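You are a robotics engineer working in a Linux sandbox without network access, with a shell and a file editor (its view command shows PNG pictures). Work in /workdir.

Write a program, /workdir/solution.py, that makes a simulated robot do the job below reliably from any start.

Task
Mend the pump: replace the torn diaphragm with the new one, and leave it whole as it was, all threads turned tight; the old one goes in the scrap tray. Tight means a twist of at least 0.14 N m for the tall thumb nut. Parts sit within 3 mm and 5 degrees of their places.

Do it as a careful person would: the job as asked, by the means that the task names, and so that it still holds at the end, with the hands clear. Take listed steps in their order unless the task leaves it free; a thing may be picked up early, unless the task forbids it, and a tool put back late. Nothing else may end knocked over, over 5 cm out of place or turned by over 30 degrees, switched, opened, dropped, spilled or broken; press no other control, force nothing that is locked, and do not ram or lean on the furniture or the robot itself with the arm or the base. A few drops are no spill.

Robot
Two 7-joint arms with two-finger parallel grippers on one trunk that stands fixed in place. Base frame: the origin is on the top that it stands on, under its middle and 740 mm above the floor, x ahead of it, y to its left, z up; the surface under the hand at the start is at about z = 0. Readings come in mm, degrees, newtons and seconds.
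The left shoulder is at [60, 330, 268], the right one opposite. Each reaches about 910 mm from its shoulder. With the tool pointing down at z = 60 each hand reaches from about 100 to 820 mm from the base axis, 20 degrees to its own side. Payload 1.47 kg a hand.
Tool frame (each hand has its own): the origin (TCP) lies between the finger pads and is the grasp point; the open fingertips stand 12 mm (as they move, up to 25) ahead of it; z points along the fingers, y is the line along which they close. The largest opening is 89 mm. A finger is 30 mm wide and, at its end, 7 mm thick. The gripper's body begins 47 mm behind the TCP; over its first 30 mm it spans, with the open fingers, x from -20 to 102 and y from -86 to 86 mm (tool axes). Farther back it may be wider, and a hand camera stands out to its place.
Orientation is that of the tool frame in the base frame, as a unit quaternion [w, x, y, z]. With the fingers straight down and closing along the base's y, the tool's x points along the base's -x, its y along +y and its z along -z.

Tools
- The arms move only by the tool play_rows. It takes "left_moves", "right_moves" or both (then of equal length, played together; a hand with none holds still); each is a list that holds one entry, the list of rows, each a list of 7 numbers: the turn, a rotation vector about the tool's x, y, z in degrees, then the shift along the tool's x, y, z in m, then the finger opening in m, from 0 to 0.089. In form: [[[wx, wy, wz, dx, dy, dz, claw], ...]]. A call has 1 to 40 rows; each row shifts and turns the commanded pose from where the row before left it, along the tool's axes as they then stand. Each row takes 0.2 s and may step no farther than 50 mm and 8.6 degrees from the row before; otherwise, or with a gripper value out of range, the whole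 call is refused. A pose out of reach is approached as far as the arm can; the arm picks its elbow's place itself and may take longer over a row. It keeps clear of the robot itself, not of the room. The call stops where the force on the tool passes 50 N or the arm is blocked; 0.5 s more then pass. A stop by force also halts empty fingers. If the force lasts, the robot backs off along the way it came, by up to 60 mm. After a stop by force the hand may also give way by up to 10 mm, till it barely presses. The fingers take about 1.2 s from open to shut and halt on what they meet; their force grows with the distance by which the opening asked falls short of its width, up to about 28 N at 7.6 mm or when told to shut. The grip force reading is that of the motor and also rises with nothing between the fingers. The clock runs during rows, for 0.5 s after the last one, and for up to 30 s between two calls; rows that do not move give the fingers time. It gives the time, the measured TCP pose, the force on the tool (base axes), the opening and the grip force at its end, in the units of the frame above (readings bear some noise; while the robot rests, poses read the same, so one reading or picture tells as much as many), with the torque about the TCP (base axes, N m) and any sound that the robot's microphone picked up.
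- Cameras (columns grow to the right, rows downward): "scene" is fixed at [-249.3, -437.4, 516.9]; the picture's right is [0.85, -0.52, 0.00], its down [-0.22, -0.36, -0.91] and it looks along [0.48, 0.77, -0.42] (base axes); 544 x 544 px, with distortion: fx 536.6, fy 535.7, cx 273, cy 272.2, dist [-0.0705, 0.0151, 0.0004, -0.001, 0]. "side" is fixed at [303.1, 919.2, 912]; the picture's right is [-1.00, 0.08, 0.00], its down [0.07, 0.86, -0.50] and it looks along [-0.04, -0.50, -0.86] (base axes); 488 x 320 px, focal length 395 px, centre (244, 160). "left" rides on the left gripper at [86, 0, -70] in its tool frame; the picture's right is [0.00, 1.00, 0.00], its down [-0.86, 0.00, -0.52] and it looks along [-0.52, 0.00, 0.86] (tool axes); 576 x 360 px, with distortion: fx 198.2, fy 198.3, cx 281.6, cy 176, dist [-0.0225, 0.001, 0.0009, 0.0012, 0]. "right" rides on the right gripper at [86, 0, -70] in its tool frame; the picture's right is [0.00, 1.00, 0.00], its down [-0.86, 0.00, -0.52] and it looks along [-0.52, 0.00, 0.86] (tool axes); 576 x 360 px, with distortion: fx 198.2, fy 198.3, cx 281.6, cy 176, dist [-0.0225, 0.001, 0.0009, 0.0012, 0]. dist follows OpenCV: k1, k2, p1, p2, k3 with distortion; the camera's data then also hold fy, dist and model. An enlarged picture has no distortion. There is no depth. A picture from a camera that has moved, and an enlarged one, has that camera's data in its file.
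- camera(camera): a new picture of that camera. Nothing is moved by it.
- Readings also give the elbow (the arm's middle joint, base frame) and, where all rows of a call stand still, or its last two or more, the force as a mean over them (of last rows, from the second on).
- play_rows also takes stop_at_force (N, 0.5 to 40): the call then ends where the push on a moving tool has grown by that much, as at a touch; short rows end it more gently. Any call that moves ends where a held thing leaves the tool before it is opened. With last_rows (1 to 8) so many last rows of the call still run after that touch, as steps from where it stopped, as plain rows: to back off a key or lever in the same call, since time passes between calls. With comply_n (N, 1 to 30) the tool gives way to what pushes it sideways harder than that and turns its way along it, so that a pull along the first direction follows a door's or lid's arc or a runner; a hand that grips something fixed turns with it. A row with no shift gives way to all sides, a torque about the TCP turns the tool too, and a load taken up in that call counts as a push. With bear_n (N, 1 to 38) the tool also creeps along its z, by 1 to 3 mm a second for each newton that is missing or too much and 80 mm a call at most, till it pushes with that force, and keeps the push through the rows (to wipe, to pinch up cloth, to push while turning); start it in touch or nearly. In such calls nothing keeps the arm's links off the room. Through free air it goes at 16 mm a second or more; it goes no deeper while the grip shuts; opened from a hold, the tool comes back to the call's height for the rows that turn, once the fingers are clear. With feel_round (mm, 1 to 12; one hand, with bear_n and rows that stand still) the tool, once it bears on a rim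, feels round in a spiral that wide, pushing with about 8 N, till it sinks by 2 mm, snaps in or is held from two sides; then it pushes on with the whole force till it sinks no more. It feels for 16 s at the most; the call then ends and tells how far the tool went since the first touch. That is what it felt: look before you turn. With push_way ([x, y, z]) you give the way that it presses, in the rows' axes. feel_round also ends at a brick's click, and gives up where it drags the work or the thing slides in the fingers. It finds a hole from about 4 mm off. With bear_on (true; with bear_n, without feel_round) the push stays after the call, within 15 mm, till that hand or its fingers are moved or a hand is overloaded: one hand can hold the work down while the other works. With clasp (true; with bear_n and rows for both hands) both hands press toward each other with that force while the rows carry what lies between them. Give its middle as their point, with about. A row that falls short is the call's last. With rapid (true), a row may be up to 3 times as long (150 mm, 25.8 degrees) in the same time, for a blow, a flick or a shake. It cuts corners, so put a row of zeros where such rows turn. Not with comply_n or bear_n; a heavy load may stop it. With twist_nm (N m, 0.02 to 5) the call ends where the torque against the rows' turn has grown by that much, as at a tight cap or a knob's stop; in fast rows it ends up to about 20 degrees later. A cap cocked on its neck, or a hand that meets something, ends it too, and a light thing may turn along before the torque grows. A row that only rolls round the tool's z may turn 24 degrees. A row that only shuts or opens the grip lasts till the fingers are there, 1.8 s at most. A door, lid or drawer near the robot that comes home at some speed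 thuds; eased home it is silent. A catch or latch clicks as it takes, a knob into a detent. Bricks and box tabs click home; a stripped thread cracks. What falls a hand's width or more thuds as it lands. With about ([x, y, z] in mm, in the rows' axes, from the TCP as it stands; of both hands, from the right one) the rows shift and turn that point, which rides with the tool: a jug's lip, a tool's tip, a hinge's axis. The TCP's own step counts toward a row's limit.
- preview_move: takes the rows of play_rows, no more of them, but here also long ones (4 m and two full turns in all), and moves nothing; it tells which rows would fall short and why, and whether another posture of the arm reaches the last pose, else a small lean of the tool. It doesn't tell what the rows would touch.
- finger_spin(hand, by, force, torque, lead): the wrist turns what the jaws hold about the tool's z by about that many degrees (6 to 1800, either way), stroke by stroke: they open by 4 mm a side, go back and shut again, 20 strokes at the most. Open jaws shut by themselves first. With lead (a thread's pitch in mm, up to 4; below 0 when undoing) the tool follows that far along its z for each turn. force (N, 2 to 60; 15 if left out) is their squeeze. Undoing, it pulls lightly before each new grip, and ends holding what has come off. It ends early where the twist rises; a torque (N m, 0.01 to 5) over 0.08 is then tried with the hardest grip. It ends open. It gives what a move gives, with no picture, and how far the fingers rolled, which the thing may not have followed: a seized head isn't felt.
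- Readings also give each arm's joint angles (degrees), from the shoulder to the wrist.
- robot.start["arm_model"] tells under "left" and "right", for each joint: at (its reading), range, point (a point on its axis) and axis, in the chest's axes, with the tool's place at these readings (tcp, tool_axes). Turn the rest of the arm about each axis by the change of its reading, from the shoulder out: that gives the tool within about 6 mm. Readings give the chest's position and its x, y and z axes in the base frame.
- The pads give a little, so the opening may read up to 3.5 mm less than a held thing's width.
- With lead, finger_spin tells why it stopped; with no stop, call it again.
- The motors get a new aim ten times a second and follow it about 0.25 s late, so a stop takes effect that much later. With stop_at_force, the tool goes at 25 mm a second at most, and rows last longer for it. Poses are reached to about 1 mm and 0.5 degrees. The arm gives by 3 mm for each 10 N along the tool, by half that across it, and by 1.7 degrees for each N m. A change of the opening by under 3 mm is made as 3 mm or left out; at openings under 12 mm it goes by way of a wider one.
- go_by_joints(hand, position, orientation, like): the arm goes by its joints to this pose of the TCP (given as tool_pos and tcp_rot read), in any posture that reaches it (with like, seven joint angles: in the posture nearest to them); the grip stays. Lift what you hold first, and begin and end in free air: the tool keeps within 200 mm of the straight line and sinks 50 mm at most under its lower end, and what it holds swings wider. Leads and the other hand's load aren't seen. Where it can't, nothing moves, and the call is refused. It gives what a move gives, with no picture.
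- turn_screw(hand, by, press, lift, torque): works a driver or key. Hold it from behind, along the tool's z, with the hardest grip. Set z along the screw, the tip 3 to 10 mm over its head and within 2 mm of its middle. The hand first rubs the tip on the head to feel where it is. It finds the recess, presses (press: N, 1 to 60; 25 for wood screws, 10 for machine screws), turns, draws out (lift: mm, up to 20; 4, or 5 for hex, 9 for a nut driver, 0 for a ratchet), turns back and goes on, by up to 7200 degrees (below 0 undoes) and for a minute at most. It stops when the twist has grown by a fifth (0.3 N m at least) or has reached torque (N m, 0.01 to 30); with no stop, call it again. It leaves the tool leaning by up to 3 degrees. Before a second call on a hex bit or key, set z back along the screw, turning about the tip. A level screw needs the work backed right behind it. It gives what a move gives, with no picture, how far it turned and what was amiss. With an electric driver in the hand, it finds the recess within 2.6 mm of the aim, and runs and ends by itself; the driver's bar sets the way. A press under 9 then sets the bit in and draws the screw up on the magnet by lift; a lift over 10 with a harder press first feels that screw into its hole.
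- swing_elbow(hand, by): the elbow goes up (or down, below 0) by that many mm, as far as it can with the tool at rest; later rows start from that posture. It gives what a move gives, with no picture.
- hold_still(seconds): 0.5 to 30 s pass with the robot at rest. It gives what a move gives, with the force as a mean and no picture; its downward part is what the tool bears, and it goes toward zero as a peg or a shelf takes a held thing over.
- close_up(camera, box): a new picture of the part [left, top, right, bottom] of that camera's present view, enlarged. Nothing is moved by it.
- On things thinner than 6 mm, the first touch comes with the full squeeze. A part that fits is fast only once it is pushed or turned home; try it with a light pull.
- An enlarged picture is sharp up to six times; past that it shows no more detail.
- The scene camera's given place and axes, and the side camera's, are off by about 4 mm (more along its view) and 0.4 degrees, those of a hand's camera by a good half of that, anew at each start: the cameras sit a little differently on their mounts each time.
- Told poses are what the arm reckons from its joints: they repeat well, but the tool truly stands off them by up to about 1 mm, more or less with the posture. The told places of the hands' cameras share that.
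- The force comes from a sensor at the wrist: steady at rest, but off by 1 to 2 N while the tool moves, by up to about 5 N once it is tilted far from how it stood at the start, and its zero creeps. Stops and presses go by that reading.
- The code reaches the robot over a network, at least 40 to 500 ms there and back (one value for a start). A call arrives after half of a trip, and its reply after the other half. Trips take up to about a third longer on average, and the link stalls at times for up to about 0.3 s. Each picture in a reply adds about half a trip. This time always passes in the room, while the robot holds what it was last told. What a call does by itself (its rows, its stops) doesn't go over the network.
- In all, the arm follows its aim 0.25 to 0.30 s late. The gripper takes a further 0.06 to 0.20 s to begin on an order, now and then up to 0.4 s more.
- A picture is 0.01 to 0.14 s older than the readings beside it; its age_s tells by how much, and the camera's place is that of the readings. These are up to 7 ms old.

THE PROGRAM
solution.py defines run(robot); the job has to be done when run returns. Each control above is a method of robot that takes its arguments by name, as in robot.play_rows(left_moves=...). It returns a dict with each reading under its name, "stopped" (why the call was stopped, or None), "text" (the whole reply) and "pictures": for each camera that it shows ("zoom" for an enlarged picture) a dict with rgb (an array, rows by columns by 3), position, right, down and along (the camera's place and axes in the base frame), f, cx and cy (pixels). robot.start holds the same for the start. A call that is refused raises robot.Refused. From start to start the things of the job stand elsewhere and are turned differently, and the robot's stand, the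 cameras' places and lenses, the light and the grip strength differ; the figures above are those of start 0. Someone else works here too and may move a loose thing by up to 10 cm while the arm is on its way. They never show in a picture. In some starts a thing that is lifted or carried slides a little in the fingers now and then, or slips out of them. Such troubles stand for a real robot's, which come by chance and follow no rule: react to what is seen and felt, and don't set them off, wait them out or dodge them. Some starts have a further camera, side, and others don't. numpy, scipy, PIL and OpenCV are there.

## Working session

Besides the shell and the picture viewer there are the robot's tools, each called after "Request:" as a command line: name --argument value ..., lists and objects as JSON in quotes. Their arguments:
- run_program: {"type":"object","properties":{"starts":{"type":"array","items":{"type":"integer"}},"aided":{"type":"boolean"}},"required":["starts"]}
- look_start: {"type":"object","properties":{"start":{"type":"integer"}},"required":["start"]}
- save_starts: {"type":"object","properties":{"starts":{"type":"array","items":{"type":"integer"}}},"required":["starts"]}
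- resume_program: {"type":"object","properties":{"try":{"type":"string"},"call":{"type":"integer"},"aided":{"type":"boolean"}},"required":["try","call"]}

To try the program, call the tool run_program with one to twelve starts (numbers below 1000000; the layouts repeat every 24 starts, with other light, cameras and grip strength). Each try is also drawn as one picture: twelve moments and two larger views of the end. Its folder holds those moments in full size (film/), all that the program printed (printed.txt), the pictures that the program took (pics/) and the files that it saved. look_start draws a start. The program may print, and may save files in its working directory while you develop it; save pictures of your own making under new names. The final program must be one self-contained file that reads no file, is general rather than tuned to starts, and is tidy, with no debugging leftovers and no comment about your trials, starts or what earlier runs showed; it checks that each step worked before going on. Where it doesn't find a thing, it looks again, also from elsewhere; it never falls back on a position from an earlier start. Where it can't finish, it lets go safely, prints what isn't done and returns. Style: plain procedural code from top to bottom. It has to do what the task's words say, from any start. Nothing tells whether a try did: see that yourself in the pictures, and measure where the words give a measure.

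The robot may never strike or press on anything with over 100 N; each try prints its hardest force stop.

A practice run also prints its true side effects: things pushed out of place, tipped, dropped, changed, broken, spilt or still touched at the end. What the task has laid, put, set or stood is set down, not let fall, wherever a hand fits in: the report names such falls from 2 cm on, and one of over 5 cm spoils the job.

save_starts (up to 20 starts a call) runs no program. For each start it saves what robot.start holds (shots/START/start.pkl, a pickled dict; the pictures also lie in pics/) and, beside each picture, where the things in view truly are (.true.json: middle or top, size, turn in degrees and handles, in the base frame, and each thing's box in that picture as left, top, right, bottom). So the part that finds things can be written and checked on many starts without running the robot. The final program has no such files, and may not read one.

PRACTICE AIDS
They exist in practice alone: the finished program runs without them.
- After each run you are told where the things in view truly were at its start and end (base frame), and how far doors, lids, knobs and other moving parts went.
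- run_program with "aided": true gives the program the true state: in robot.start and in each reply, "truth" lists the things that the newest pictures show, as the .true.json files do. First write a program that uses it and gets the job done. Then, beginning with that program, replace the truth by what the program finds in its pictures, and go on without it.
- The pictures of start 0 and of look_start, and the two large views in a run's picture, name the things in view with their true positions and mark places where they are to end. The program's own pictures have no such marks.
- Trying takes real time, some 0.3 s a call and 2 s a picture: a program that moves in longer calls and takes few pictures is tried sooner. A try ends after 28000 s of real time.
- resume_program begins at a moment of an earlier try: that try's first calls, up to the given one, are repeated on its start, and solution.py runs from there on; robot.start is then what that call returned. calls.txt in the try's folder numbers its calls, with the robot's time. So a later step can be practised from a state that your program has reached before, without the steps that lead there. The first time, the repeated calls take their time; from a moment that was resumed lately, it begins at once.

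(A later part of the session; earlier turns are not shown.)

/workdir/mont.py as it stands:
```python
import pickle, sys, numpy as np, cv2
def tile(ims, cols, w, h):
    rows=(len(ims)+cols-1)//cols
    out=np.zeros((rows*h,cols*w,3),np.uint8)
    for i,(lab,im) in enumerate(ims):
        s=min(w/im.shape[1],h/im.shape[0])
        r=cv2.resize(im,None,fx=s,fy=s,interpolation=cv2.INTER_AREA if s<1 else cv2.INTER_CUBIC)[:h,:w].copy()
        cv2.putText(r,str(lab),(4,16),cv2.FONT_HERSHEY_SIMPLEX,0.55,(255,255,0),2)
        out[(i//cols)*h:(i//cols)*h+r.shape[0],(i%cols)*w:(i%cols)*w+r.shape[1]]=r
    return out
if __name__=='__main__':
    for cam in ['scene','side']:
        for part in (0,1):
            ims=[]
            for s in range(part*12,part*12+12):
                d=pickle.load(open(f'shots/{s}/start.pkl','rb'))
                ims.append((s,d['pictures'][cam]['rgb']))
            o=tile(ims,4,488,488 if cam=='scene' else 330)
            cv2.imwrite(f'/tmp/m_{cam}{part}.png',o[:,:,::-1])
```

```bash
cd /workdir && cut -c1-330 runs/015_start4/log.txt | sed -n 1,215p
```

```text
   0.0  > get_ready
   2.6    by_joints [378.9 533.5 470. ] <(3, 3)> -> True 
   2.6    pic call 3 at [378.5 533.6 469.4] roll 135 J [-32.   -0.4 135. ] TRUTH [('vacuum pu', [312.0, 360.0, 78.0], -84.0, 0), ('new diaph', [-132.0, 125.0, 25.0], -141.0, 0), ('valve pla', [318.0, 300.0, 119.0], -84.0, 0), ('pump head', [319.0, 293.0, 139.0], -84.0, 0), ('tall thum', [357.0, 304.0, 154.0], -84.0, 0), ('tall t
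   5.8    by_joints [378.9 533.5 470. ] <(3, 3)> -> True 
   5.8    pic call 5 at [379.  533.2 469.7] roll 45 J [-28.   -3.7  45.9]
   9.0    by_joints [378.9 533.5 470. ] <(3, 3)> -> True 
   9.0    pic call 7 at [378.9 533.1 470.3] roll -45 J [-28.3  -3.3 -44.2]
  12.2    by_joints [378.9 533.5 470. ] <(3, 3)> -> True 
  12.2    pic call 9 at [378.7 533.6 470. ] roll -135 J [ -26.9   -4.5 -134. ]
  15.3    by_joints [461.9  30.1 470. ] <(3, 3)> -> True 
  15.3    pic call 12 at [461.3  30.1 470.4] roll 135 J [  38.2    8.5 -133.4]
  18.5    by_joints [461.9  30.1 470. ] <(3, 3)> -> True 
  18.5    pic call 14 at [461.5  30.4 470.4] roll 45 J [ 42.8  -2.1 -45.3]
  21.8    by_joints [461.9  30.1 470. ] <(3, 3)> -> True 
  21.8    pic call 16 at [461.6  29.9 470. ] roll -45 J [44.  -5.  44.3]
  25.0    by_joints [461.9  30.1 470. ] <(3, 3)> -> True 
  25.0    pic call 18 at [461.9  29.6 469.9] roll -135 J [ 45.2  -7.6 133.6]
  25.0    spot_in_views 10 8 -> ([320. 300.   0. 272.], 0.34) 
  25.0    spot_in_views 10 8 -> ([440. 590.   0.  40.], 0.56) 
  25.0    spot_in_views 7 8 -> ([-137.  131.    0.  120.], 0.39) 
  25.0    spot_in_views 14 8 -> ([500. 138.   0. 216.], 0.53) 
  30.8      STOP ght hand): the force on the tool passed its limit at 62 N (the readings are fro [ 319.4 -103.4  942.2] F [1.1 0.  0.8] T 0.12 w 88.9
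  30.8    by_joints <(3, 3)> -> True 
  30.8    > look_for_pump
  34.1      approach <(162, 5)> -> [326.95 339.39 320.   260.     0.  ] 
  34.1      pic call 22 at [326.3 338.7 320.2] roll -102 J [ -18.8   11.2 -111.3] TRUTH [('scrap tra', [434.0, 587.0, 13.0], -141.0, 0)]
  34.1      locate [320. 300.   0. 272.] 110 40 -> ([317.14 300.11  -1.2  276.38], 0.61) 
  34.1    look_for_pump -> None 
  34.1    pic call 23 at [326.3 338.7 320.2] roll -102 J [ -18.8   11.2 -111.3]
  34.1    pic call 24 at [326.3 338.7 320.2] roll -102 J [ -18.8   11.2 -111.3]
  40.7    approach <(108, 5)> -> [277.14 300.11 248.8    0.     0.  ] 
  40.7    pic call 27 at [276.8 299.7 248.6] roll 8 J [-39.6  31.2 -25.8]
  40.7    pic call 28 at [276.8 299.7 248.6] roll 8 J [-39.6  31.2 -25.8]
  45.5    approach <(108, 5)> -> [324.09 339.5  248.8  260.     0.  ] 
  45.5    pic call 31 at [324.2 339.3 249.3] roll -102 J [ -17.8   12.3 -111.4]
  45.5    pic call 32 at [324.2 339.3 249.3] roll -102 J [ -17.8   12.3 -111.4]
  53.7    approach <(108, 5)> -> [324.09 260.71 248.8  100.     0.  ] 
  53.7    pic call 35 at [323.7 260.6 249.2] roll 115 J [-55.4  45.5  68.9]
  53.7    pic call 36 at [323.7 260.6 249.2] roll 115 J [-55.4  45.5  68.9]
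  53.7    refine [317.14 300.11  -1.2  276.38] -> ([317.22 300.3   -1.32 276.31], [ 0.65  0.27 -3.39 -0.22 -0.15 -0.09], 0.90) 
  53.7    refine [317.22 300.3   -1.32 276.31] -> ([317.22 300.3   -1.31 276.31], [ 0.68  0.22 -3.45 -0.23 -0.16 -0.09], 0.90) 
  53.7  get_ready -> None cpu4.7
  53.7  > take_off first nut
  59.8      approach 30 0 -> [356.18 304.61 179.19 100.1    0.  ] 
  59.8      pic call 40 at [355.6 303.9 209.2] roll 105 J [-62.4  52.2  63.4]
  59.8      refine [317.22 300.3   -1.31 276.31] -> ([316.96 300.21  -0.89 276.28], 0.84) 
  63.2      lower [355.93 304.5  179.19 100.07   0.  ] 5 -> 179.70 
  66.5    straddle first nut 1 -> 240 
 127.2    > grasp first nut
 131.8      approach 40 0 -> [355.93 304.5  172.11 391.28   0.  ] 
 131.8      pic call 60 at [355.2 303.4 212.2] roll 36 J [-51.6  46.2   2.5] TRUTH [('tall thum', [357.0, 305.0, 160.0], 128.0, 0)]
 131.8      refine [316.96 300.21  -0.89 276.28] -> ([316.69 299.93  -0.56 276.52], 0.88) 
 135.9      lower [355.64 304.38 172.11 391.52   0.  ] 5 -> 171.90 
 137.6    grasp -> [355.64 304.38 172.11 391.52   0.  ] 
 138.9    lower [355.64 304.38 181.11 391.52   0.  ] 5 -> 181.40 
 140.1    lift first nut [355.64 304.38 172.11 391.52   0.  ] -> True 
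 144.0    approach <(1080, 5)> 30 -> [436.96 372.21  26.    66.39   0.  ] 
 147.2        STOP row 6 (left hand): the force on the tool changed by as much as was asked; the c [436.4 371.3  25.1] F [0.3 0.  0.9] T 0.03 w 21.7
 147.2      lower [436.96 372.21  22.    66.39   0.  ] -> 25.10 
 150.1      pic call 72 at [436.1 371.6  80.6] roll 60 J [-92.6  87.7  27.2] TRUTH [('tall thum', [437.0, 373.0, 13.0], 163.0, 0)]
 150.1      locate [436.96 372.21   0.   -48.61] 12 0 -> ([436.03 373.31  -0.17 -48.61], 0.60) 
 150.1    set_down [436.96 372.21  26.    66.39   0.  ] -> True 
 150.1  take_off -> None 
 150.1  > take_off second nut
 154.8      approach 30 0 -> [296.2  333.34 179.94  60.81   0.  ] 
 154.8      pic call 76 at [296.1 332.5 209.9] roll 60 J [-52.6  39.4  22.9]
 154.8      refine [316.69 299.93  -0.56 276.52] -> ([317.38 300.1   -0.55 276.39], 0.87) 
 158.1      lower [296.97 333.56 179.94  60.68   0.  ] 5 -> 180.10 
 161.1    straddle second nut 1 -> 240 
 221.2    > grasp second nut
 224.8      approach 40 0 -> [296.97 333.56 172.45  96.39   0.  ] 
 224.8      pic call 96 at [297.1 333.5 213. ] roll 96 J [-51.3  38.3  59.6] TRUTH [('tall thum', [298.0, 333.0, 160.0], 100.0, 0)]
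 224.8      refine [317.38 300.1   -0.55 276.39] -> ([317.15 300.08  -0.25 276.49], 0.85) 
 228.9      lower [296.67 333.51 172.45  96.49   0.  ] 5 -> 172.40 
 230.5    grasp -> [296.67 333.51 172.45  96.49   0.  ] 
 231.9    lower [296.67 333.51 181.45  96.49   0.  ] 5 -> 181.90 
 233.1    lift second nut [296.67 333.51 172.45  96.49   0.  ] -> True 
 237.3    approach <(1080, 5)> 30 -> [461.38 312.1   26.    87.45   0.  ] 
 240.7        STOP row 7 (left hand): the force on the tool changed by as much as was asked; the c [460.6 311.4  25.8] F [ 0.2  0.  -0.2] T 0.03 w 21.7
 240.7      lower [461.38 312.1   22.    87.45   0.  ] -> 25.80 
 243.6      pic call 108 at [460.5 311.6  80.9] roll 90 J [-91.4  94.5  60. ] TRUTH [('tall thum', [461.0, 311.0, 13.0], 91.0, 0)]
 243.6      locate [461.38 312.1    0.   267.45] 12 0 -> ([459.86 311.88  -0.37 267.45], 0.72) 
 243.6    set_down [461.38 312.1   26.    87.45   0.  ] -> True 
 243.6  take_off -> None 
 243.6  > take_off third nut
 248.3      approach 30 0 -> [304.71 262.91 180.25  74.67   0.  ] 
 248.3      pic call 112 at [304.  262.2 210.9] roll 90 J [-39.3  42.   52.7]
 248.3      refine [317.15 300.08  -0.25 276.49] -> ([316.83 300.35  -0.8  276.32], 0.86) 
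 251.8      lower [304.28 263.22 180.25  74.5    0.  ] 5 -> 180.20 
 254.9    straddle third nut 1 -> 240 
 316.4    > grasp third nut
 319.5      approach 40 0 -> [304.28 263.22 172.2  456.32   0.  ] 
 319.5      pic call 132 at [303.8 262.6 212.5] roll 112 J [-43.3  44.   71.4] TRUTH [('tall thum', [305.0, 263.0, 160.0], 101.0, 0)]
 319.5      refine [316.83 300.35  -0.8  276.32] -> ([316.88 300.04  -0.81 276.05], 0.78) 
 323.7      lower [304.15 262.96 172.2  456.05   0.  ] 5 -> 172.40 
 325.3    grasp -> [304.15 262.96 172.2  456.05   0.  ] 
 326.6      STOP row 3 (left hand): the force on the tool changed by as much as was asked; the c [304.5 262.8 174.5] F [ 2.7  0.5 -0.6] T 0.04 w 21.7
 326.6    lower [304.15 262.96 181.2  456.05   0.  ] 5 -> 174.50 
 332.0      approach 30 0 -> [304.15 262.96 181.69  89.65   0.  ] 
 332.0      pic call 142 at [303.9 262.8 212.6] roll 105 J [-42.1  43.3  65.6]
 332.0      refine [316.88 300.04  -0.81 276.05] -> ([316.81 300.14  -1.02 276.03], 0.73) 
 335.3      lower [304.07 263.07 181.69  89.63   0.  ] 5 -> 182.70 
 338.7    straddle third nut 1 -> 240 
 362.7    > grasp third nut
 365.9      approach 40 0 -> [304.07 263.07 171.98 456.03   0.  ] 
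 365.9      pic call 156 at [303.8 262.6 212.8] roll 111 J [-42.8  43.7  71.6] TRUTH [('tall thum', [305.0, 263.0, 160.0], -35.0, 0)]
 365.9      refine [316.81 300.14  -1.02 276.03] -> ([316.68 300.19  -1.09 276.28], 0.80) 
 370.0      lower [304.09 263.07 171.98 456.28   0.  ] 5 -> 172.60 
 371.6    grasp -> [304.09 263.07 171.98 456.28   0.  ] 
 373.0    lower [304.09 263.07 180.98 456.28   0.  ] 5 -> 181.60 
 374.2    lift third nut [304.09 263.07 171.98 456.28   0.  ] -> True 
 378.7    approach <(1080, 5)> 30 -> [424.81 444.14  26.   107.37   0.  ] 
 382.1        STOP row 7 (left hand): the force on the tool changed by as much as was asked; the c [424.6 443.6  25.9] F [ 0.4  0.2 -0.3] T 0.03 w 20.6
 382.1      lower [424.81 444.14  22.   107.37   0.  ] -> 25.90 
 385.1      pic call 168 at [423.9 442.9  80.9] roll 90 J [-103.3   87.6   65.5] TRUTH [('tall thum', [424.0, 444.0, 13.0], -26.0, 0)]
 385.1      locate [424.81 444.14   0.   -72.63] 12 0 -> ([423.45 444.7   -0.27 -72.63], 0.73) 
 385.1    set_down [424.81 444.14  26.   107.37   0.  ] -> True 
 385.1  take_off -> None cpu1.2
 385.1  > take_off pump head
 385.1    > grasp pump head
 390.2      approach 70 0 -> [316.68 300.19 166.41 456.28   0.  ] 
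 390.2      pic call 172 at [315.9 299.8 236.5] roll 103 J [-51.4  40.9  64.4]
 390.2      refine [316.68 300.19  -1.09 276.28] -> ([316.85 299.82  -1.46 276.24], 0.81) 
 395.4      lower [316.85 299.82 166.41 456.24   0.  ] 5 -> 167.00 
 397.0    grasp -> [316.85 299.82 166.41 456.24   0.  ] 
 398.8    lift pump head [316.85 299.82 166.41 456.24   0.  ] -> True 
 404.2    approach <(1080, 5)> 30 -> [556.68 456.19  46.5  104.26   0.  ] 
 407.7        STOP row 7 (left hand): the force on the tool changed by as much as was asked; the c [556.7 455.9  45.8] F [ 0.3  0.3 -2.2] T 0.03 w 25.9
 407.7      lower [556.68 456.19  42.5  104.26   0.  ] -> 45.80 
 410.7      pic call 183 at [556.5 455.  101.6] roll 90 J [-133.9  111.5   60.1] TRUTH [('pump head', [558.0, 449.0, 18.0], -76.0, 0)]
 410.7      locate [556.68 456.19   0.   -75.74] 12 20 -> ([555.41 455.83  -0.77 -75.92], 0.74) 
 410.7    set_down [556.68 456.19  46.5  104.26   0.  ] -> True 
 410.7  take_off -> None 
 410.7  > take_off valve plate
 410.7    > grasp valve plate
 416.6      approach 70 0 -> [316.85 299.82 145.04 456.24   0.  ] 
 416.6      pic call 187 at [316.1 299.8 215.6] roll 103 J [-49.8  42.8  64.9]
 416.6      refine [316.85 299.82  -1.46 276.24] -> ([316.39 299.7   -1.01 276.11], 0.79) 
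 421.8      lower [316.39 299.7  145.04 456.11   0.  ] 5 -> 146.20 
 423.4    grasp -> [316.39 299.7  145.04 456.11   0.  ] 
 425.6    lift valve plate [316.39 299.7  145.04 456.11   0.  ] -> True 
 431.3    approach <(1080, 5)> 30 -> [148.85  47.82  41.5   17.48   0.  ] 
 434.7        STOP row 7 (left hand): the force on the tool changed by as much as was asked; the c [148.1  47.7  41.9] F [ 0.6  0.1 -2.8] T 0.04 w 16.1
 434.7      lower [148.85  47.82  37.5   17.48   0.  ] -> 41.90 
 437.9      pic call 198 at [147.7  47.7  97. ] roll 90 J [17.2 60.  57.8] TRUTH [('valve pla', [149.0, 48.0, 14.0], -163.0, 0), ('spares bo', [-132.0, 125.0, 9.0], -141.0, 0)]
 437.9      locate [ 148.85   47.82    0.   -162.52] 12 20 -> ([ 147.41   47.85   -0.36 -162.4 ], 0.75) 
 437.9    set_down [148.85  47.82  41.5   17.48   0.  ] -> True 
 437.9  take_off -> None 
 437.9  > scrap torn diaphragm
 437.9    > grasp torn diaphragm
 443.6      approach 70 0 -> [316.39 299.7  129.99 424.11   0.  ] 
 443.6      pic call 202 at [316.  299.9 199.2] roll 71 J [-16.9  20.9  55.5] TRUTH [('torn diap', [318.0, 300.0, 107.0], -84.0, 0)]
 443.6      refine [316.39 299.7   -1.01 276.11] -> ([316.69 299.95  -0.75 276.22], 0.87) 
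 448.7      lower [316.69 299.95 129.99 424.22   0.  ] 5 -> 129.50 
 450.3    grasp -> [316.69 299.95 129.99 424.22   0.  ] 
 452.5    lift torn diaphragm [316.69 299.95 129.99 424.22   0.  ] -> True 
 457.4    approach <(420, 5)> 55 <(420,)> -> [440.   590.    35.   109.38   0.  ] 
 457.4    pic call 209 at [439.5 589.2  87.8] roll 75 J [-45.   10.7  76.6] TRUTH [('torn diap', [444.0, 592.0, 59.0], -37.0, 0)]
 457.4    locate [440. 590.   0.  40.] 130 90 -> ([432.53 589.23  -0.39  38.88], 0.44) 
 461.1        STOP row 6 (left hand): the force on the tool changed by as much as was asked; the c [439.9 588.5  40.5] F [0.6 0.2 0.2] T 0.05 w 14.7
 461.1      lower [440.   590.    31.   109.38   0.  ] -> 40.50 
 464.2      pic call 214 at [440.  588.9  95.6] roll 75 J [-47.2  12.9  76.8] TRUTH [('torn diap', [443.0, 591.0, 11.0], -37.0, 0)]
 464.2      locate [440.   590.     4.   -38.62] 12 0 -> ([442.28 590.48   3.15 -38.62], 0.65) 
 464.2    set_down [440.   590.    35.   109.38   0.  ] -> True 
 464.2  scrap -> None 
 464.2  > put_on new diaphragm
 464.2    > grasp new diaphragm
 474.1      approach 55 0 -> [-137.    131.     49.    -29.71    0.  ] cpu1.2
 474.1      pic call 217 at [-138.1  131.7  106. ] roll 105 J [60.1 70.8 51.7]
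 474.1      locate [-137.  131.   18.  120.] 12 0 -> ([-132.86  124.55   17.91  120.  ], 0.75) 
 478.6      lower [-132.86  124.55   49.    -29.71    0.  ] 5 -> 50.60 
 480.2    grasp -> [-132.86  124.55   49.    -29.71    0.  ] cpu1.3
 481.8    lift new diaphragm [-132.86  124.55   49.    -29.71    0.  ] -> True 
 481.8    > insert new diaphragm 0
 489.9      approach <(6, 5)> 75 -> [316.69 299.95 130.25 424.22   0.  ] 
 489.9      pic call 224 at [316.8 300.2 205.9] roll 71 J [14.2 -6.8 75.2] TRUTH [('new diaph', [317.0, 301.0, 180.0], -48.0, 0)]
 489.9      refine [316.69 299.95  -0.75 276.22] -> ([316.98 300.45  -1.09 276.15], 0.87) 
 496.1        STOP row 18 (left hand): the force on the tool changed by as much as was asked; the  [316.8 299.9 133.1] F [0.2 0.3 0.7] T 0.04 w 14.7
 496.1      lower [316.98 300.45 126.91 424.15   0.  ] 4 -> 133.10 
 499.3    insert -> True 
 499.3    pic call 229 at [316.7 300.  203.5] roll 71 J [13.1 -5.8 74.4] TRUTH [('new diaph', [318.0, 301.0, 107.0], -48.0, 0)]
 499.3    refine [316.98 300.45  -1.09 276.15] -> ([316.76 299.92  -1.46 276.19], 0.84) 
 499.3      locate [316.76 299.92  98.54 276.19] 6 0 -> ([316.59 301.31  99.29 276.19], 0.71) 
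 499.3    on_seat new diaphragm 0 -> True 
 499.3  put_on -> None cpu1.9
 499.3  > put_on valve plate
 499.3    > grasp valve plate
 505.4      approach 55 [0. 0.] -> [147.41  47.85  41.14  17.6    0.  ] 
 505.4      pic call 233 at [146.3  47.3  97. ] roll 90 J [49.7 25.6 79. ] TRUTH [('spares bo', [-132.0, 124.0, 9.0], -141.0, 0)]
 505.4      locate [ 147.41   47.85   -0.36 -162.4 ] 12 20 -> ([ 147.42   47.65   -0.47 -162.49], 0.75) 
 509.6      lower [147.42  47.65  41.14  17.51   0.  ] 5 -> 42.00 
 511.0    grasp -> [147.42  47.65  41.14  17.51   0.  ] 
 512.6    lift valve plate [147.42  47.65  41.14  17.51   0.  ] -> True 
 512.6    > insert valve plate 0
 517.7      approach [[316.76 299.92 145.04 456.19   0.  ]] 70 -> [316.76 299.92 145.04 456.19   0.  ] 
 517.7      pic call 240 at [316.2 300.1 214.4] roll 103 J [  6.2   0.3 102.4] TRUTH [('valve pla', [316.0, 303.0, 186.0], -84.0, 0)]
 517.7      refine [316.76 299.92  -1.46 276.19] -> ([316.72 299.49  -1.72 276.54], 0.75) 
 517.7      pic call 241 at [316.2 300.1 214.4] roll 103 J [  6.2   0.3 102.4]
 517.7        refine [316.2  300.1  172.9  -83.85] -> ([314.66 302.67 172.41 -83.77], 0.86) 
 517.7        refine [316.2  300.1  168.9  -83.85] -> ([314.65 302.67 172.41 -83.79], 0.86) 
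 517.7        refine [316.2  300.1  164.9  -83.85] -> ([314.66 302.66 172.39 -83.78], 0.86) 
 517.7        refine [316.2  300.1  160.9  -83.85] -> ([315.92 299.15 160.5  -83.61], 0.33) 
 517.7      held_pose -> ([  -1.54    2.57  -41.99 -179.92], True) 
 521.7        STOP row 5 (left hand): the force on the tool changed by as much as was asked; the c [318.  296.6 196.2] F [ 0.6  0.6 -3. ] T 0.02 w 16.1
 521.7      lower [318.27 296.92 142.27 456.46   0.  ] 4 -> 196.20 
 530.0      STOP row 2 (left hand): it sank and bears again, or is held from two sides; the comm [317.8 298.3 146.7] F [ 0.5 -0.6 -2.1] T 0.04 w 16.1
 533.0    insert -> True 
 533.0    pic call 247 at [318.1 297.8 216.9] roll 103 J [  6.1   0.7 102.4] TRUTH [('valve pla', [318.0, 301.0, 119.0], -84.0, 0)]
 533.0    refine [316.72 299.49  -1.72 276.54] -> ([316.93 300.38  -1.26 276.1 ], 0.83) 
 533.0      locate [316.93 300.38 103.74 276.1 ] 6 5 -> ([316.93 300.58 104.06 276.08], 0.70) 
 533.0    on_seat valve plate 0 -> True 
 533.0  put_on -> None 
 533.0  > put_on pump head
 533.0    > grasp pump head
 538.8      approach 55 <(12,)> -> [555.41 455.83  45.73 104.08   0.  ] 
```

```bash
cd /workdir && cut -c1-230 runs/015_start4/log.txt | sed -n 216,275p; tail -8 runs/015_start4/log.txt | cut -c1-230; grep -n "" runs/015_start4/calls.txt | sed -n 17,22p | cut -c1-400; echo; grep -v "refine\|lower" runs/015_start5/log.txt | cut -c1-200 | tail -30
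```

```text
 538.8      pic call 251 at [555.5 456.1 101.7] roll 90 J [-5.8 -8.8 87.1]
 538.8      locate [555.41 455.83  -0.77 -75.92] 12 20 -> ([555.71 455.76  -0.53 -75.83], 0.72) 
 543.1      lower [555.71 455.76  45.73 104.17   0.  ] 5 -> 45.80 
 544.8    grasp -> [555.71 455.76  45.73 104.17   0.  ] 
 546.4    lift pump head [555.71 455.76  45.73 104.17   0.  ] -> True 
 546.4    > insert pump head 0
 551.7      approach [[316.93 300.38 166.24 456.1    0.  ]] 54 -> [316.93 300.38 166.24 456.1    0.  ] 
 551.7      pic call 258 at [317.  300.5 219.7] roll 103 J [  4.6   1.8 101.4] TRUTH [('pump head', [318.0, 293.0, 192.0], -84.0, 0)]
 551.7      refine [316.93 300.38  -1.26 276.1 ] -> ([316.84 300.47  -1.32 276.37], 0.69) 
 551.7      pic call 259 at [317.  300.5 219.7] roll 103 J [  4.6   1.8 101.4]
 551.7        refine [317.   300.5  173.2  -83.94] -> ([316.16 300.21 173.78 -83.94], 0.88) 
 551.7        refine [317.   300.5  169.2  -83.94] -> ([316.16 300.2  173.74 -83.92], 0.88) 
 551.7        refine [317.   300.5  165.2  -83.94] -> ([315.99 301.72 162.75 -84.99], 0.31) 
 551.7        refine [317.   300.5  161.2  -83.94] -> ([316.14 301.29 162.04 -84.87], 0.30) 
 551.7      held_pose -> ([  -0.84   -0.3   -45.96 -179.98], True) 
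 557.6        STOP row 13 (left hand): the force on the tool changed by as much as was asked; the  [317.9 300.7 166.9] F [ 0.5  0.1 -2.5] T 0.04 w 25.9
 557.6      lower [317.68 300.77 162.63 456.35   0.  ] 4 -> 166.90 
 560.7    insert -> True 
 560.7    pic call 264 at [317.8 300.  237.3] roll 103 J [  3.5   2.7 101.3]
 560.7    refine [316.84 300.47  -1.32 276.37] -> ([317.3  299.96  -1.54 276.58], 0.78) 
 560.7      locate [317.3  299.96 119.46 276.58] 6 5 -> ([317.29 299.89 119.3  276.58], 0.69) 
 560.7    on_seat pump head 0 -> True 
 560.7  put_on -> None 
 560.7  > put_on first nut
 560.7    > grasp first nut
 565.8      approach 55 0 -> [436.03 373.31  25.83  81.57   0.  ] 
 565.8      pic call 268 at [436.2 373.2  80.9] roll 75 J [ 1.4 -8.  75.6]
 565.8      locate [436.03 373.31  -0.17 -48.61] 12 0 -> ([436.23 372.93  -0.26 -48.61], 0.66) 
 570.0      lower [436.23 372.93  25.83  81.57   0.  ] 5 -> 26.30 
 571.6    grasp -> [436.23 372.93  25.83  81.57   0.  ] 
 573.3    lift first nut [436.23 372.93  25.83  81.57   0.  ] -> True 
 573.3    > insert first nut 6
 577.5      approach <(6, 5)> 28 -> [356.24 304.45 171.46 391.58   0.  ] 
 577.5      pic call 275 at [356.3 303.9 199.3] roll 36 J [13.7 -7.8 41.1] TRUTH [('tall thum', [356.0, 304.0, 186.0], 113.0, 0)]
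 577.5      refine [317.3  299.96  -1.54 276.58] -> ([316.69 300.26  -1.01 276.44], 0.79) 
 577.5      pic call 276 at [356.3 303.9 199.3] roll 36 J [13.7 -7.8 41.1]
 577.5        refine [356.3  303.9  173.3  -98.63] -> ([355.85 304.32 173.57 -98.63], 0.88) 
 577.5        refine [356.3  303.9  169.3  -98.63] -> ([356.31 304.   167.83 -98.63], 0.33) 
 577.5        refine [356.3  303.9  165.3  -98.63] -> ([356.36 303.88 166.98 -98.63], 0.43) 
 577.5        refine [356.3  303.9  161.3  -98.63] -> ([356.27 303.87 163.1  -98.63], 0.45) 
 577.5      held_pose -> ([  -0.45    0.42  -25.73 -130.18], True) 
 581.6        STOP row 6 (left hand): the force on the tool changed by as much as was asked; the c [356.7 304.1 173. ] F [ 0.6 -0.2  0.5] T 0.04 w 21.3
 581.6      lower [356.09 304.24 168.72 391.44   0.  ] 4 -> 173.00 
 584.6    insert -> True 
 584.6    pic call 281 at [355.9 303.8 217.9] roll 36 J [13.2 -7.1 41. ] TRUTH [('tall thum', [357.0, 304.0, 160.0], 113.0, 0)]
 584.6    refine [316.69 300.26  -1.01 276.44] -> ([316.69 300.11  -0.95 276.12], 0.84) 
 584.6      locate [355.67 304.28 146.05 276.12] 6 0 -> ([355.58 304.18 146.18 276.12], 0.81) 
 584.6    on_seat first nut 6 -> True 
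 584.6    > fasten_nut first nut
 588.3        approach 30 0 -> [355.67 304.28 185.55  25.03   0.  ] 
 588.3        pic call 285 at [356.  304.3 216.2] roll 30 J [14.5 -8.3 34.9]
 588.3        refine [316.69 300.11  -0.95 276.12] -> ([316.66 300.18  -0.93 275.99], 0.81) 
 591.6        lower [355.65 304.27 185.55  24.91   0.  ] 5 -> 185.70 
 593.8      straddle first nut -1 -> 240 
 654.6      STOP row 5 (left hand): the torque grew by the amount asked; the commanded pose is n [356.5 303.4 181.1] F [ 0.8 -1.2 -0.1] T 0.01 w 21.3
 661.9        STOP row 6 (left hand): the torque grew by the amount asked; the commanded pose is n [356.  305.2 180.9] F [-0.1  0.3  0.3] T -0.03 w 22.0
 664.5      tighten -> 0.20 
 665.9      pic call 310 at [355.2 304.4 230.9] roll 120 J [ -5.5   9.  114.7] TRUTH [('vacuum pu', [311.0, 360.0, 78.0], -84.0, 0), ('pump head', [318.0, 292.0, 139.0], -84.0, 0), ('tall thum', [357.0, 304.0, 154.0], 105.0, 0)]
 665.9      refine [316.66 300.18  -0.93 275.99] -> ([316.43 298.77  -1.   276.76], 0.76) 
 665.9        locate [355.36 303.39 140.   276.76] 6 0 -> ([355.61 303.78 140.07 276.76], 0.78) 
 884.8      pic call 402 at [303.2 263.1 230.5] roll 120 J [ -4.   15.7 107.9] TRUTH [('tall thum', [356.0, 304.0, 154.0], 106.0, 0), ('tall thum', [305.0, 263.0, 154.0], -39.0, 0)]
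 884.8      refine [316.55 300.24  -0.76 275.98] -> ([316.3  299.95  -0.75 276.18], 0.81) 
 884.8        locate [303.65 262.85 140.25 276.18] 6 0 -> ([303.73 262.82 140.08 276.18], 0.85) 
 884.8      on_seat third nut -> True 
 884.8    fasten_nut -> True 
 884.8  put_on -> None cpu1.5
 887.8  approach <(108, 5)> -> [323.24 260.56 329.25 100.     0.  ] 
 887.8  END cpu 17
17:17 25.0 s go_by_joints
18:18 25.2 s camera
19:19 30.8 s go_by_joints
20:20 31.1 s preview_move
21:21 34.1 s play_rows
22:22 34.4 s close_up

 251.4      pic call 108 at [ 265.9 -124.4   81. ] roll 30 J [ -1.5  52.1 -54.8] TRUTH [('tall thum', [266.0, -124.0, 13.0], -131.0, 0)]
 251.4      locate [ 265.15 -124.16    0.     25.1 ] 12 0 -> ([ 265.01 -124.26   -0.51   25.1 ], 0.69) 
 251.4    set_down [ 265.15 -124.16   26.     75.1     0.  ] -> True 
 251.4  take_off -> None 
 251.4  > take_off third nut
 256.2      approach 30 0 -> [179.9   -8.42 180.31  99.55   0.  ] 
 256.2      pic call 112 at [180.3  -8.1 210.5] roll 30 J [ 11.1  50.6 -56.9]
 262.6    straddle third nut 1 -> 240 
 322.7    > grasp third nut
 328.6      approach 40 0 -> [179.48  -8.51 172.58  79.23   0.  ] 
 328.6      pic call 132 at [180.4  -7.7 213.1] roll 10 J [ -6.1  59.2 -50. ] TRUTH [('tall thum', [180.0, -8.0, 160.0], -96.0, 0)]
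 334.6    grasp -> [179.59  -8.34 172.58  79.08   0.  ] 
 337.3    lift third nut [179.59  -8.34 172.58  79.08   0.  ] -> True 
 340.7    approach <(1080, 5)> 30 -> [264.56  -4.32  26.    57.87   0.  ] 
 344.1        STOP row 7 (right hand): the force on the tool changed by as much as was asked; the  [266.2  -3.9  26.3] F [0.  0.1 0.6] T 0.02 w 21.6
 347.2      pic call 144 at [266.   -4.3  81.9] roll 0 J [-32.1  87.8 -43.5] TRUTH [('tall thum', [266.0, -4.0, 13.0], -117.0, 0)]
 347.2      locate [264.56  -4.32   0.    57.87] 12 0 -> ([265.01  -4.04  -0.4   57.87], 0.67) 
 347.2    set_down [264.56  -4.32  26.    57.87   0.  ] -> True 
 347.2  take_off -> None 
 347.2  > take_off pump head
 347.2    > grasp pump head
 352.0      approach 70 0 -> [156.59 -40.08 167.06  79.08   0.  ] 
 352.0      pic call 148 at [157.7 -40.4 237. ] roll 8 J [  0.5  50.7 -49.7]
 358.9    grasp -> [157.01 -40.04 167.06  79.22   0.  ] 
 360.9    lift pump head [157.01 -40.04 167.06  79.22   0.  ] -> True 
 360.9    approach <(1080, 5)> 30 -> None cpu3.9
 360.9  approach <(1080, 5)> 30 -> None cpu3.9
 372.3    STOP row 14 (right hand): the force on the tool changed by as much as was asked; the [158.6 -39.8 166.6] F [ 0.1  0.1 -2.7] T 0.01 w 25.9
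 377.9  approach <(108, 5)> -> [150.07 -79.43 329.48  80.     0.  ] 
 377.9  END cpu 16
```

View /workdir/runs/015_start4/film.png

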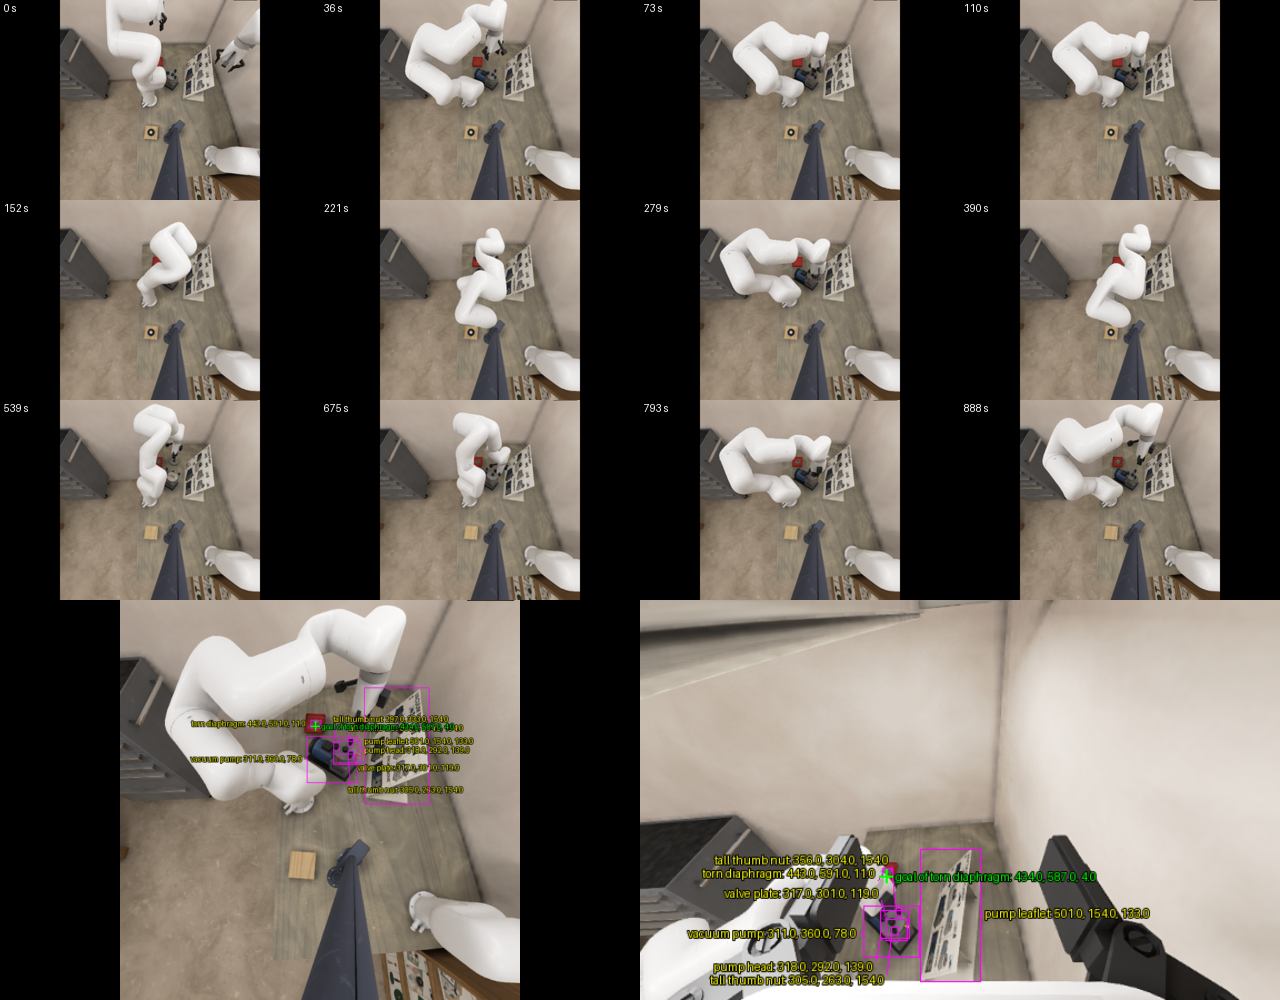

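```bash
cd /workdir && ls runs/015_start4/film | head -40; ls runs/015_start4/pics | head -20; cat show.py; cat vt.py | head -80
```

```text
00_0s.png
01_36s.png
02_73s.png
03_110s.png
04_152s.png
05_221s.png
06_279s.png
07_390s.png
08_539s.png
09_675s.png
10_793s.png
11_888s.png
000_left.json
000_left.png
000_right.json
000_right.png
000_scene.json
000_scene.png
000_side.json
000_side.png
003_left.json
003_left.png
006_left.json
006_left.png
008_left.json
008_left.png
011_left.json
011_left.png
014_right.json
014_right.png
017_right.json
017_right.png
import glob,cv2,sys,os
from mont import tile
d=sys.argv[1]; sel=sys.argv[2] if len(sys.argv)>2 else 'all'; cols=int(sys.argv[3]) if len(sys.argv)>3 else 3
d=glob.glob(f'runs/{d}*')[0]
fs=sorted(f for f in glob.glob(d+'/pics/*.png') if not os.path.basename(f).startswith('000'))
if sel!='all':
    want=set()
    for p in sel.split(','):
        a=p.split('-'); want|=set(range(int(a[0]),int(a[-1])+1))
    fs=[f for f in fs if int(os.path.basename(f).split('_')[0]) in want]
w=int(sys.argv[4]) if len(sys.argv)>4 else 576
cv2.imwrite('/tmp/a.png',tile([(os.path.basename(f)[:-4],cv2.imread(f)) for f in fs],cols,w,w*360//576)); print(len(fs))
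import sys,json,glob,time,os
sys.path.insert(0,'dev')
import vis
from mont import tile
exec(open('src/a_shapes.py').read()+open('src/b_vision.py').read())
T=json.load(open('truth24.json'))
def load(f,opening=89,mount=np.zeros(6),tint=None):
    return prepare(vis.loadpic(f),mount,opening,tint)
def rundir(s): return glob.glob(f'runs/01[34]_start{480+s}')[0]
def survey(s):
    fs=sorted(f for f in glob.glob(rundir(s)+'/pics/*.png') if ('left' in f[-9:] or 'right' in f[-10:]) and '/000_' not in f)[:8]
    return [load(f) for f in fs]
def zooms(s): return sorted(glob.glob(rundir(s)+'/pics/*zoom.png'))
def tp(s,name):
    t=T[str(s)].get(name)
    if not t: return None
    p=np.array([*t['centre'][:2],t['foot_top_z'][0],t['yaw']],float)
    if name=='vacuum pump': p[:2]+=60*unit(p[3])
    return p
WHOLE=PUMP+shifted(PLATE,0,0,105)+shifted(HEAD,0,0,121)+[x for at in STUDS for x in shifted(NUT,*at,141)]
def draw(pic,solids=None,pose=None,k=1,mask=True,im=None):
    if im is None:
        im=pic['rgb'][:,:,::-1].copy()
        if mask: im[pic['clear']<0.5,0]=140
        im=cv2.resize(im,None,fx=k,fy=k,interpolation=cv2.INTER_CUBIC)
    if solids:
        if any(s.sharp for s in solids):
            P,N=rims(solids,2); P=P[in_sight(solids,pose,P,pic['position'])]
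        else: P=np.array([p for p,_ in patches(solids,15)])
        for u in (project(pic,to_base(pose,P))+0.5)*k-0.5: cv2.circle(im,(int(u[0]*8),int(u[1]*8)),4,(0,255,0),-1,cv2.LINE_AA,3)
    return im
np.set_printoptions(suppress=True,precision=2,linewidth=200)
def rimstats(acc,pics,solids,pose,mount):
    for pic in pics:
        pic=dict(pic,mount=mount); P,A,F,W=match_edges(pic,solids,pose,1.5)
        if not len(P): continue
        u=project(pic,to_base(pose,P)); r=((F-u)*A).sum(1)
        for k,s in enumerate(solids):
            if not s.sharp: continue
            for z in {s.low,s.high}:
                m=(abs(side_gap(s,P))<1e-6)&(abs(P[:,2]-z)<1e-6)
                if not m.any(): continue
                Q=P[m]; e=1e-2; n=np.stack([(side_gap(s,Q+d)-side_gap(s,Q-d))/2/e for d in np.eye(3)*e],1)
                J=np.stack([((project(pic,to_base(pose,Q+d))-u[m])*A[m]).sum(1) for d in (n,[1,0,0],[0,1,0],[0,0,1])],1)
                acc.setdefault((k,z),[]).append(np.column_stack([J,r[m],W[m]]))
def report(acc,solids):
    for (k,z),L in sorted(acc.items()):
        D=np.vstack(L); J,r,W=D[:,:4],D[:,4],D[:,5]; x=np.zeros(4)
        for i in range(10):
            w=W/np.sqrt(1+((r-J@x)/0.3)**2); x=np.linalg.solve((J*w[:,None]**2).T@J+0.5*np.eye(4),(J*w[:,None]**2).T@r)
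        s=solids[k]; print(f'{k:2d} z={z:5.1f} at({s.x:.0f},{s.y:.0f}) r={s.radius} h={s.half_x},{s.half_y} n={len(D)} dr,dx,dy,dz={x} W={W.mean():.2f} good={((abs(r)<.6)&(W>.2)).mean():.2f}')
```

```bash
cd /workdir && python3 - <<'E'
import cv2,numpy as np,glob
from mont import tile
fs=[f'runs/015_start4/pics/000_{c}.png' for c in ('scene','side')]+['runs/015_start4/film/01_36s.png','runs/015_start5/pics/000_scene.png','runs/015_start5/pics/000_side.png','runs/015_start5/film/11_378s.png']
import os
fs=[f for f in fs if os.path.exists(f)]
print(fs, os.listdir('runs/015_start5/film'))
cv2.imwrite('/tmp/a.png',tile([(f[5:],cv2.imread(f)) for f in fs],3,520,480))
E
cat runs/015_start4/pics/000_scene.json; cat runs/015_start4/pics/000_side.json; grep -n "STOP\|by_joints <" runs/015_start5/log.txt | head -3 | cut -c1-200; sed -n 19p runs/015_start4/calls.txt; cat runs/015_start4/printed.txt
```

```text
['runs/015_start4/pics/000_scene.png', 'runs/015_start4/pics/000_side.png', 'runs/015_start4/film/01_36s.png', 'runs/015_start5/pics/000_scene.png', 'runs/015_start5/pics/000_side.png', 'runs/015_start5/film/11_378s.png'] ['11_378s.png', '06_138s.png', '03_69s.png', '08_216s.png', '04_88s.png', '00_0s.png', '10_321s.png', '09_269s.png', '05_113s.png', '02_43s.png', '07_178s.png', '01_26s.png']
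{"position": [-116.7, 39.6, 782.8], "right": [0.6747, -0.7381, 0.0], "down": [-0.6794, -0.6211, -0.3908], "along": [0.2884, 0.2637, -0.9205], "f": 254.1, "cx": 273.0, "cy": 272.2, "fy": 253.7, "dist": [-0.0705, 0.0151, 0.0004, -0.001, 0], "model": "radial", "age_s": 0.027}{"position": [433.8, 325.6, 1168.5], "right": [0.7378, 0.675, 0.0], "down": [0.6655, -0.7275, -0.167], "along": [-0.1127, 0.1232, -0.986], "f": 407.7, "cx": 244.0, "cy": 160.0, "age_s": 0.044}22:  32.1    by_joints <(3, 3)> -> True 
57: 150.5        STOP row 7 (right hand): the force on the tool changed by as much as was asked; the  [ 87.  116.3  25.3] F [ 0.2 -0.3  0.6] T 0.0 w 21.6
78: 248.3        STOP row 7 (right hand): the force on the tool changed by as much as was asked; the  [ 265.9 -123.8   25.4] F [-0.4  0.5  0.2] T 0.01 w 21.6
19 30.8 s go_by_joints
The pump is mended and the torn diaphragm lies in the scrap tray.
```

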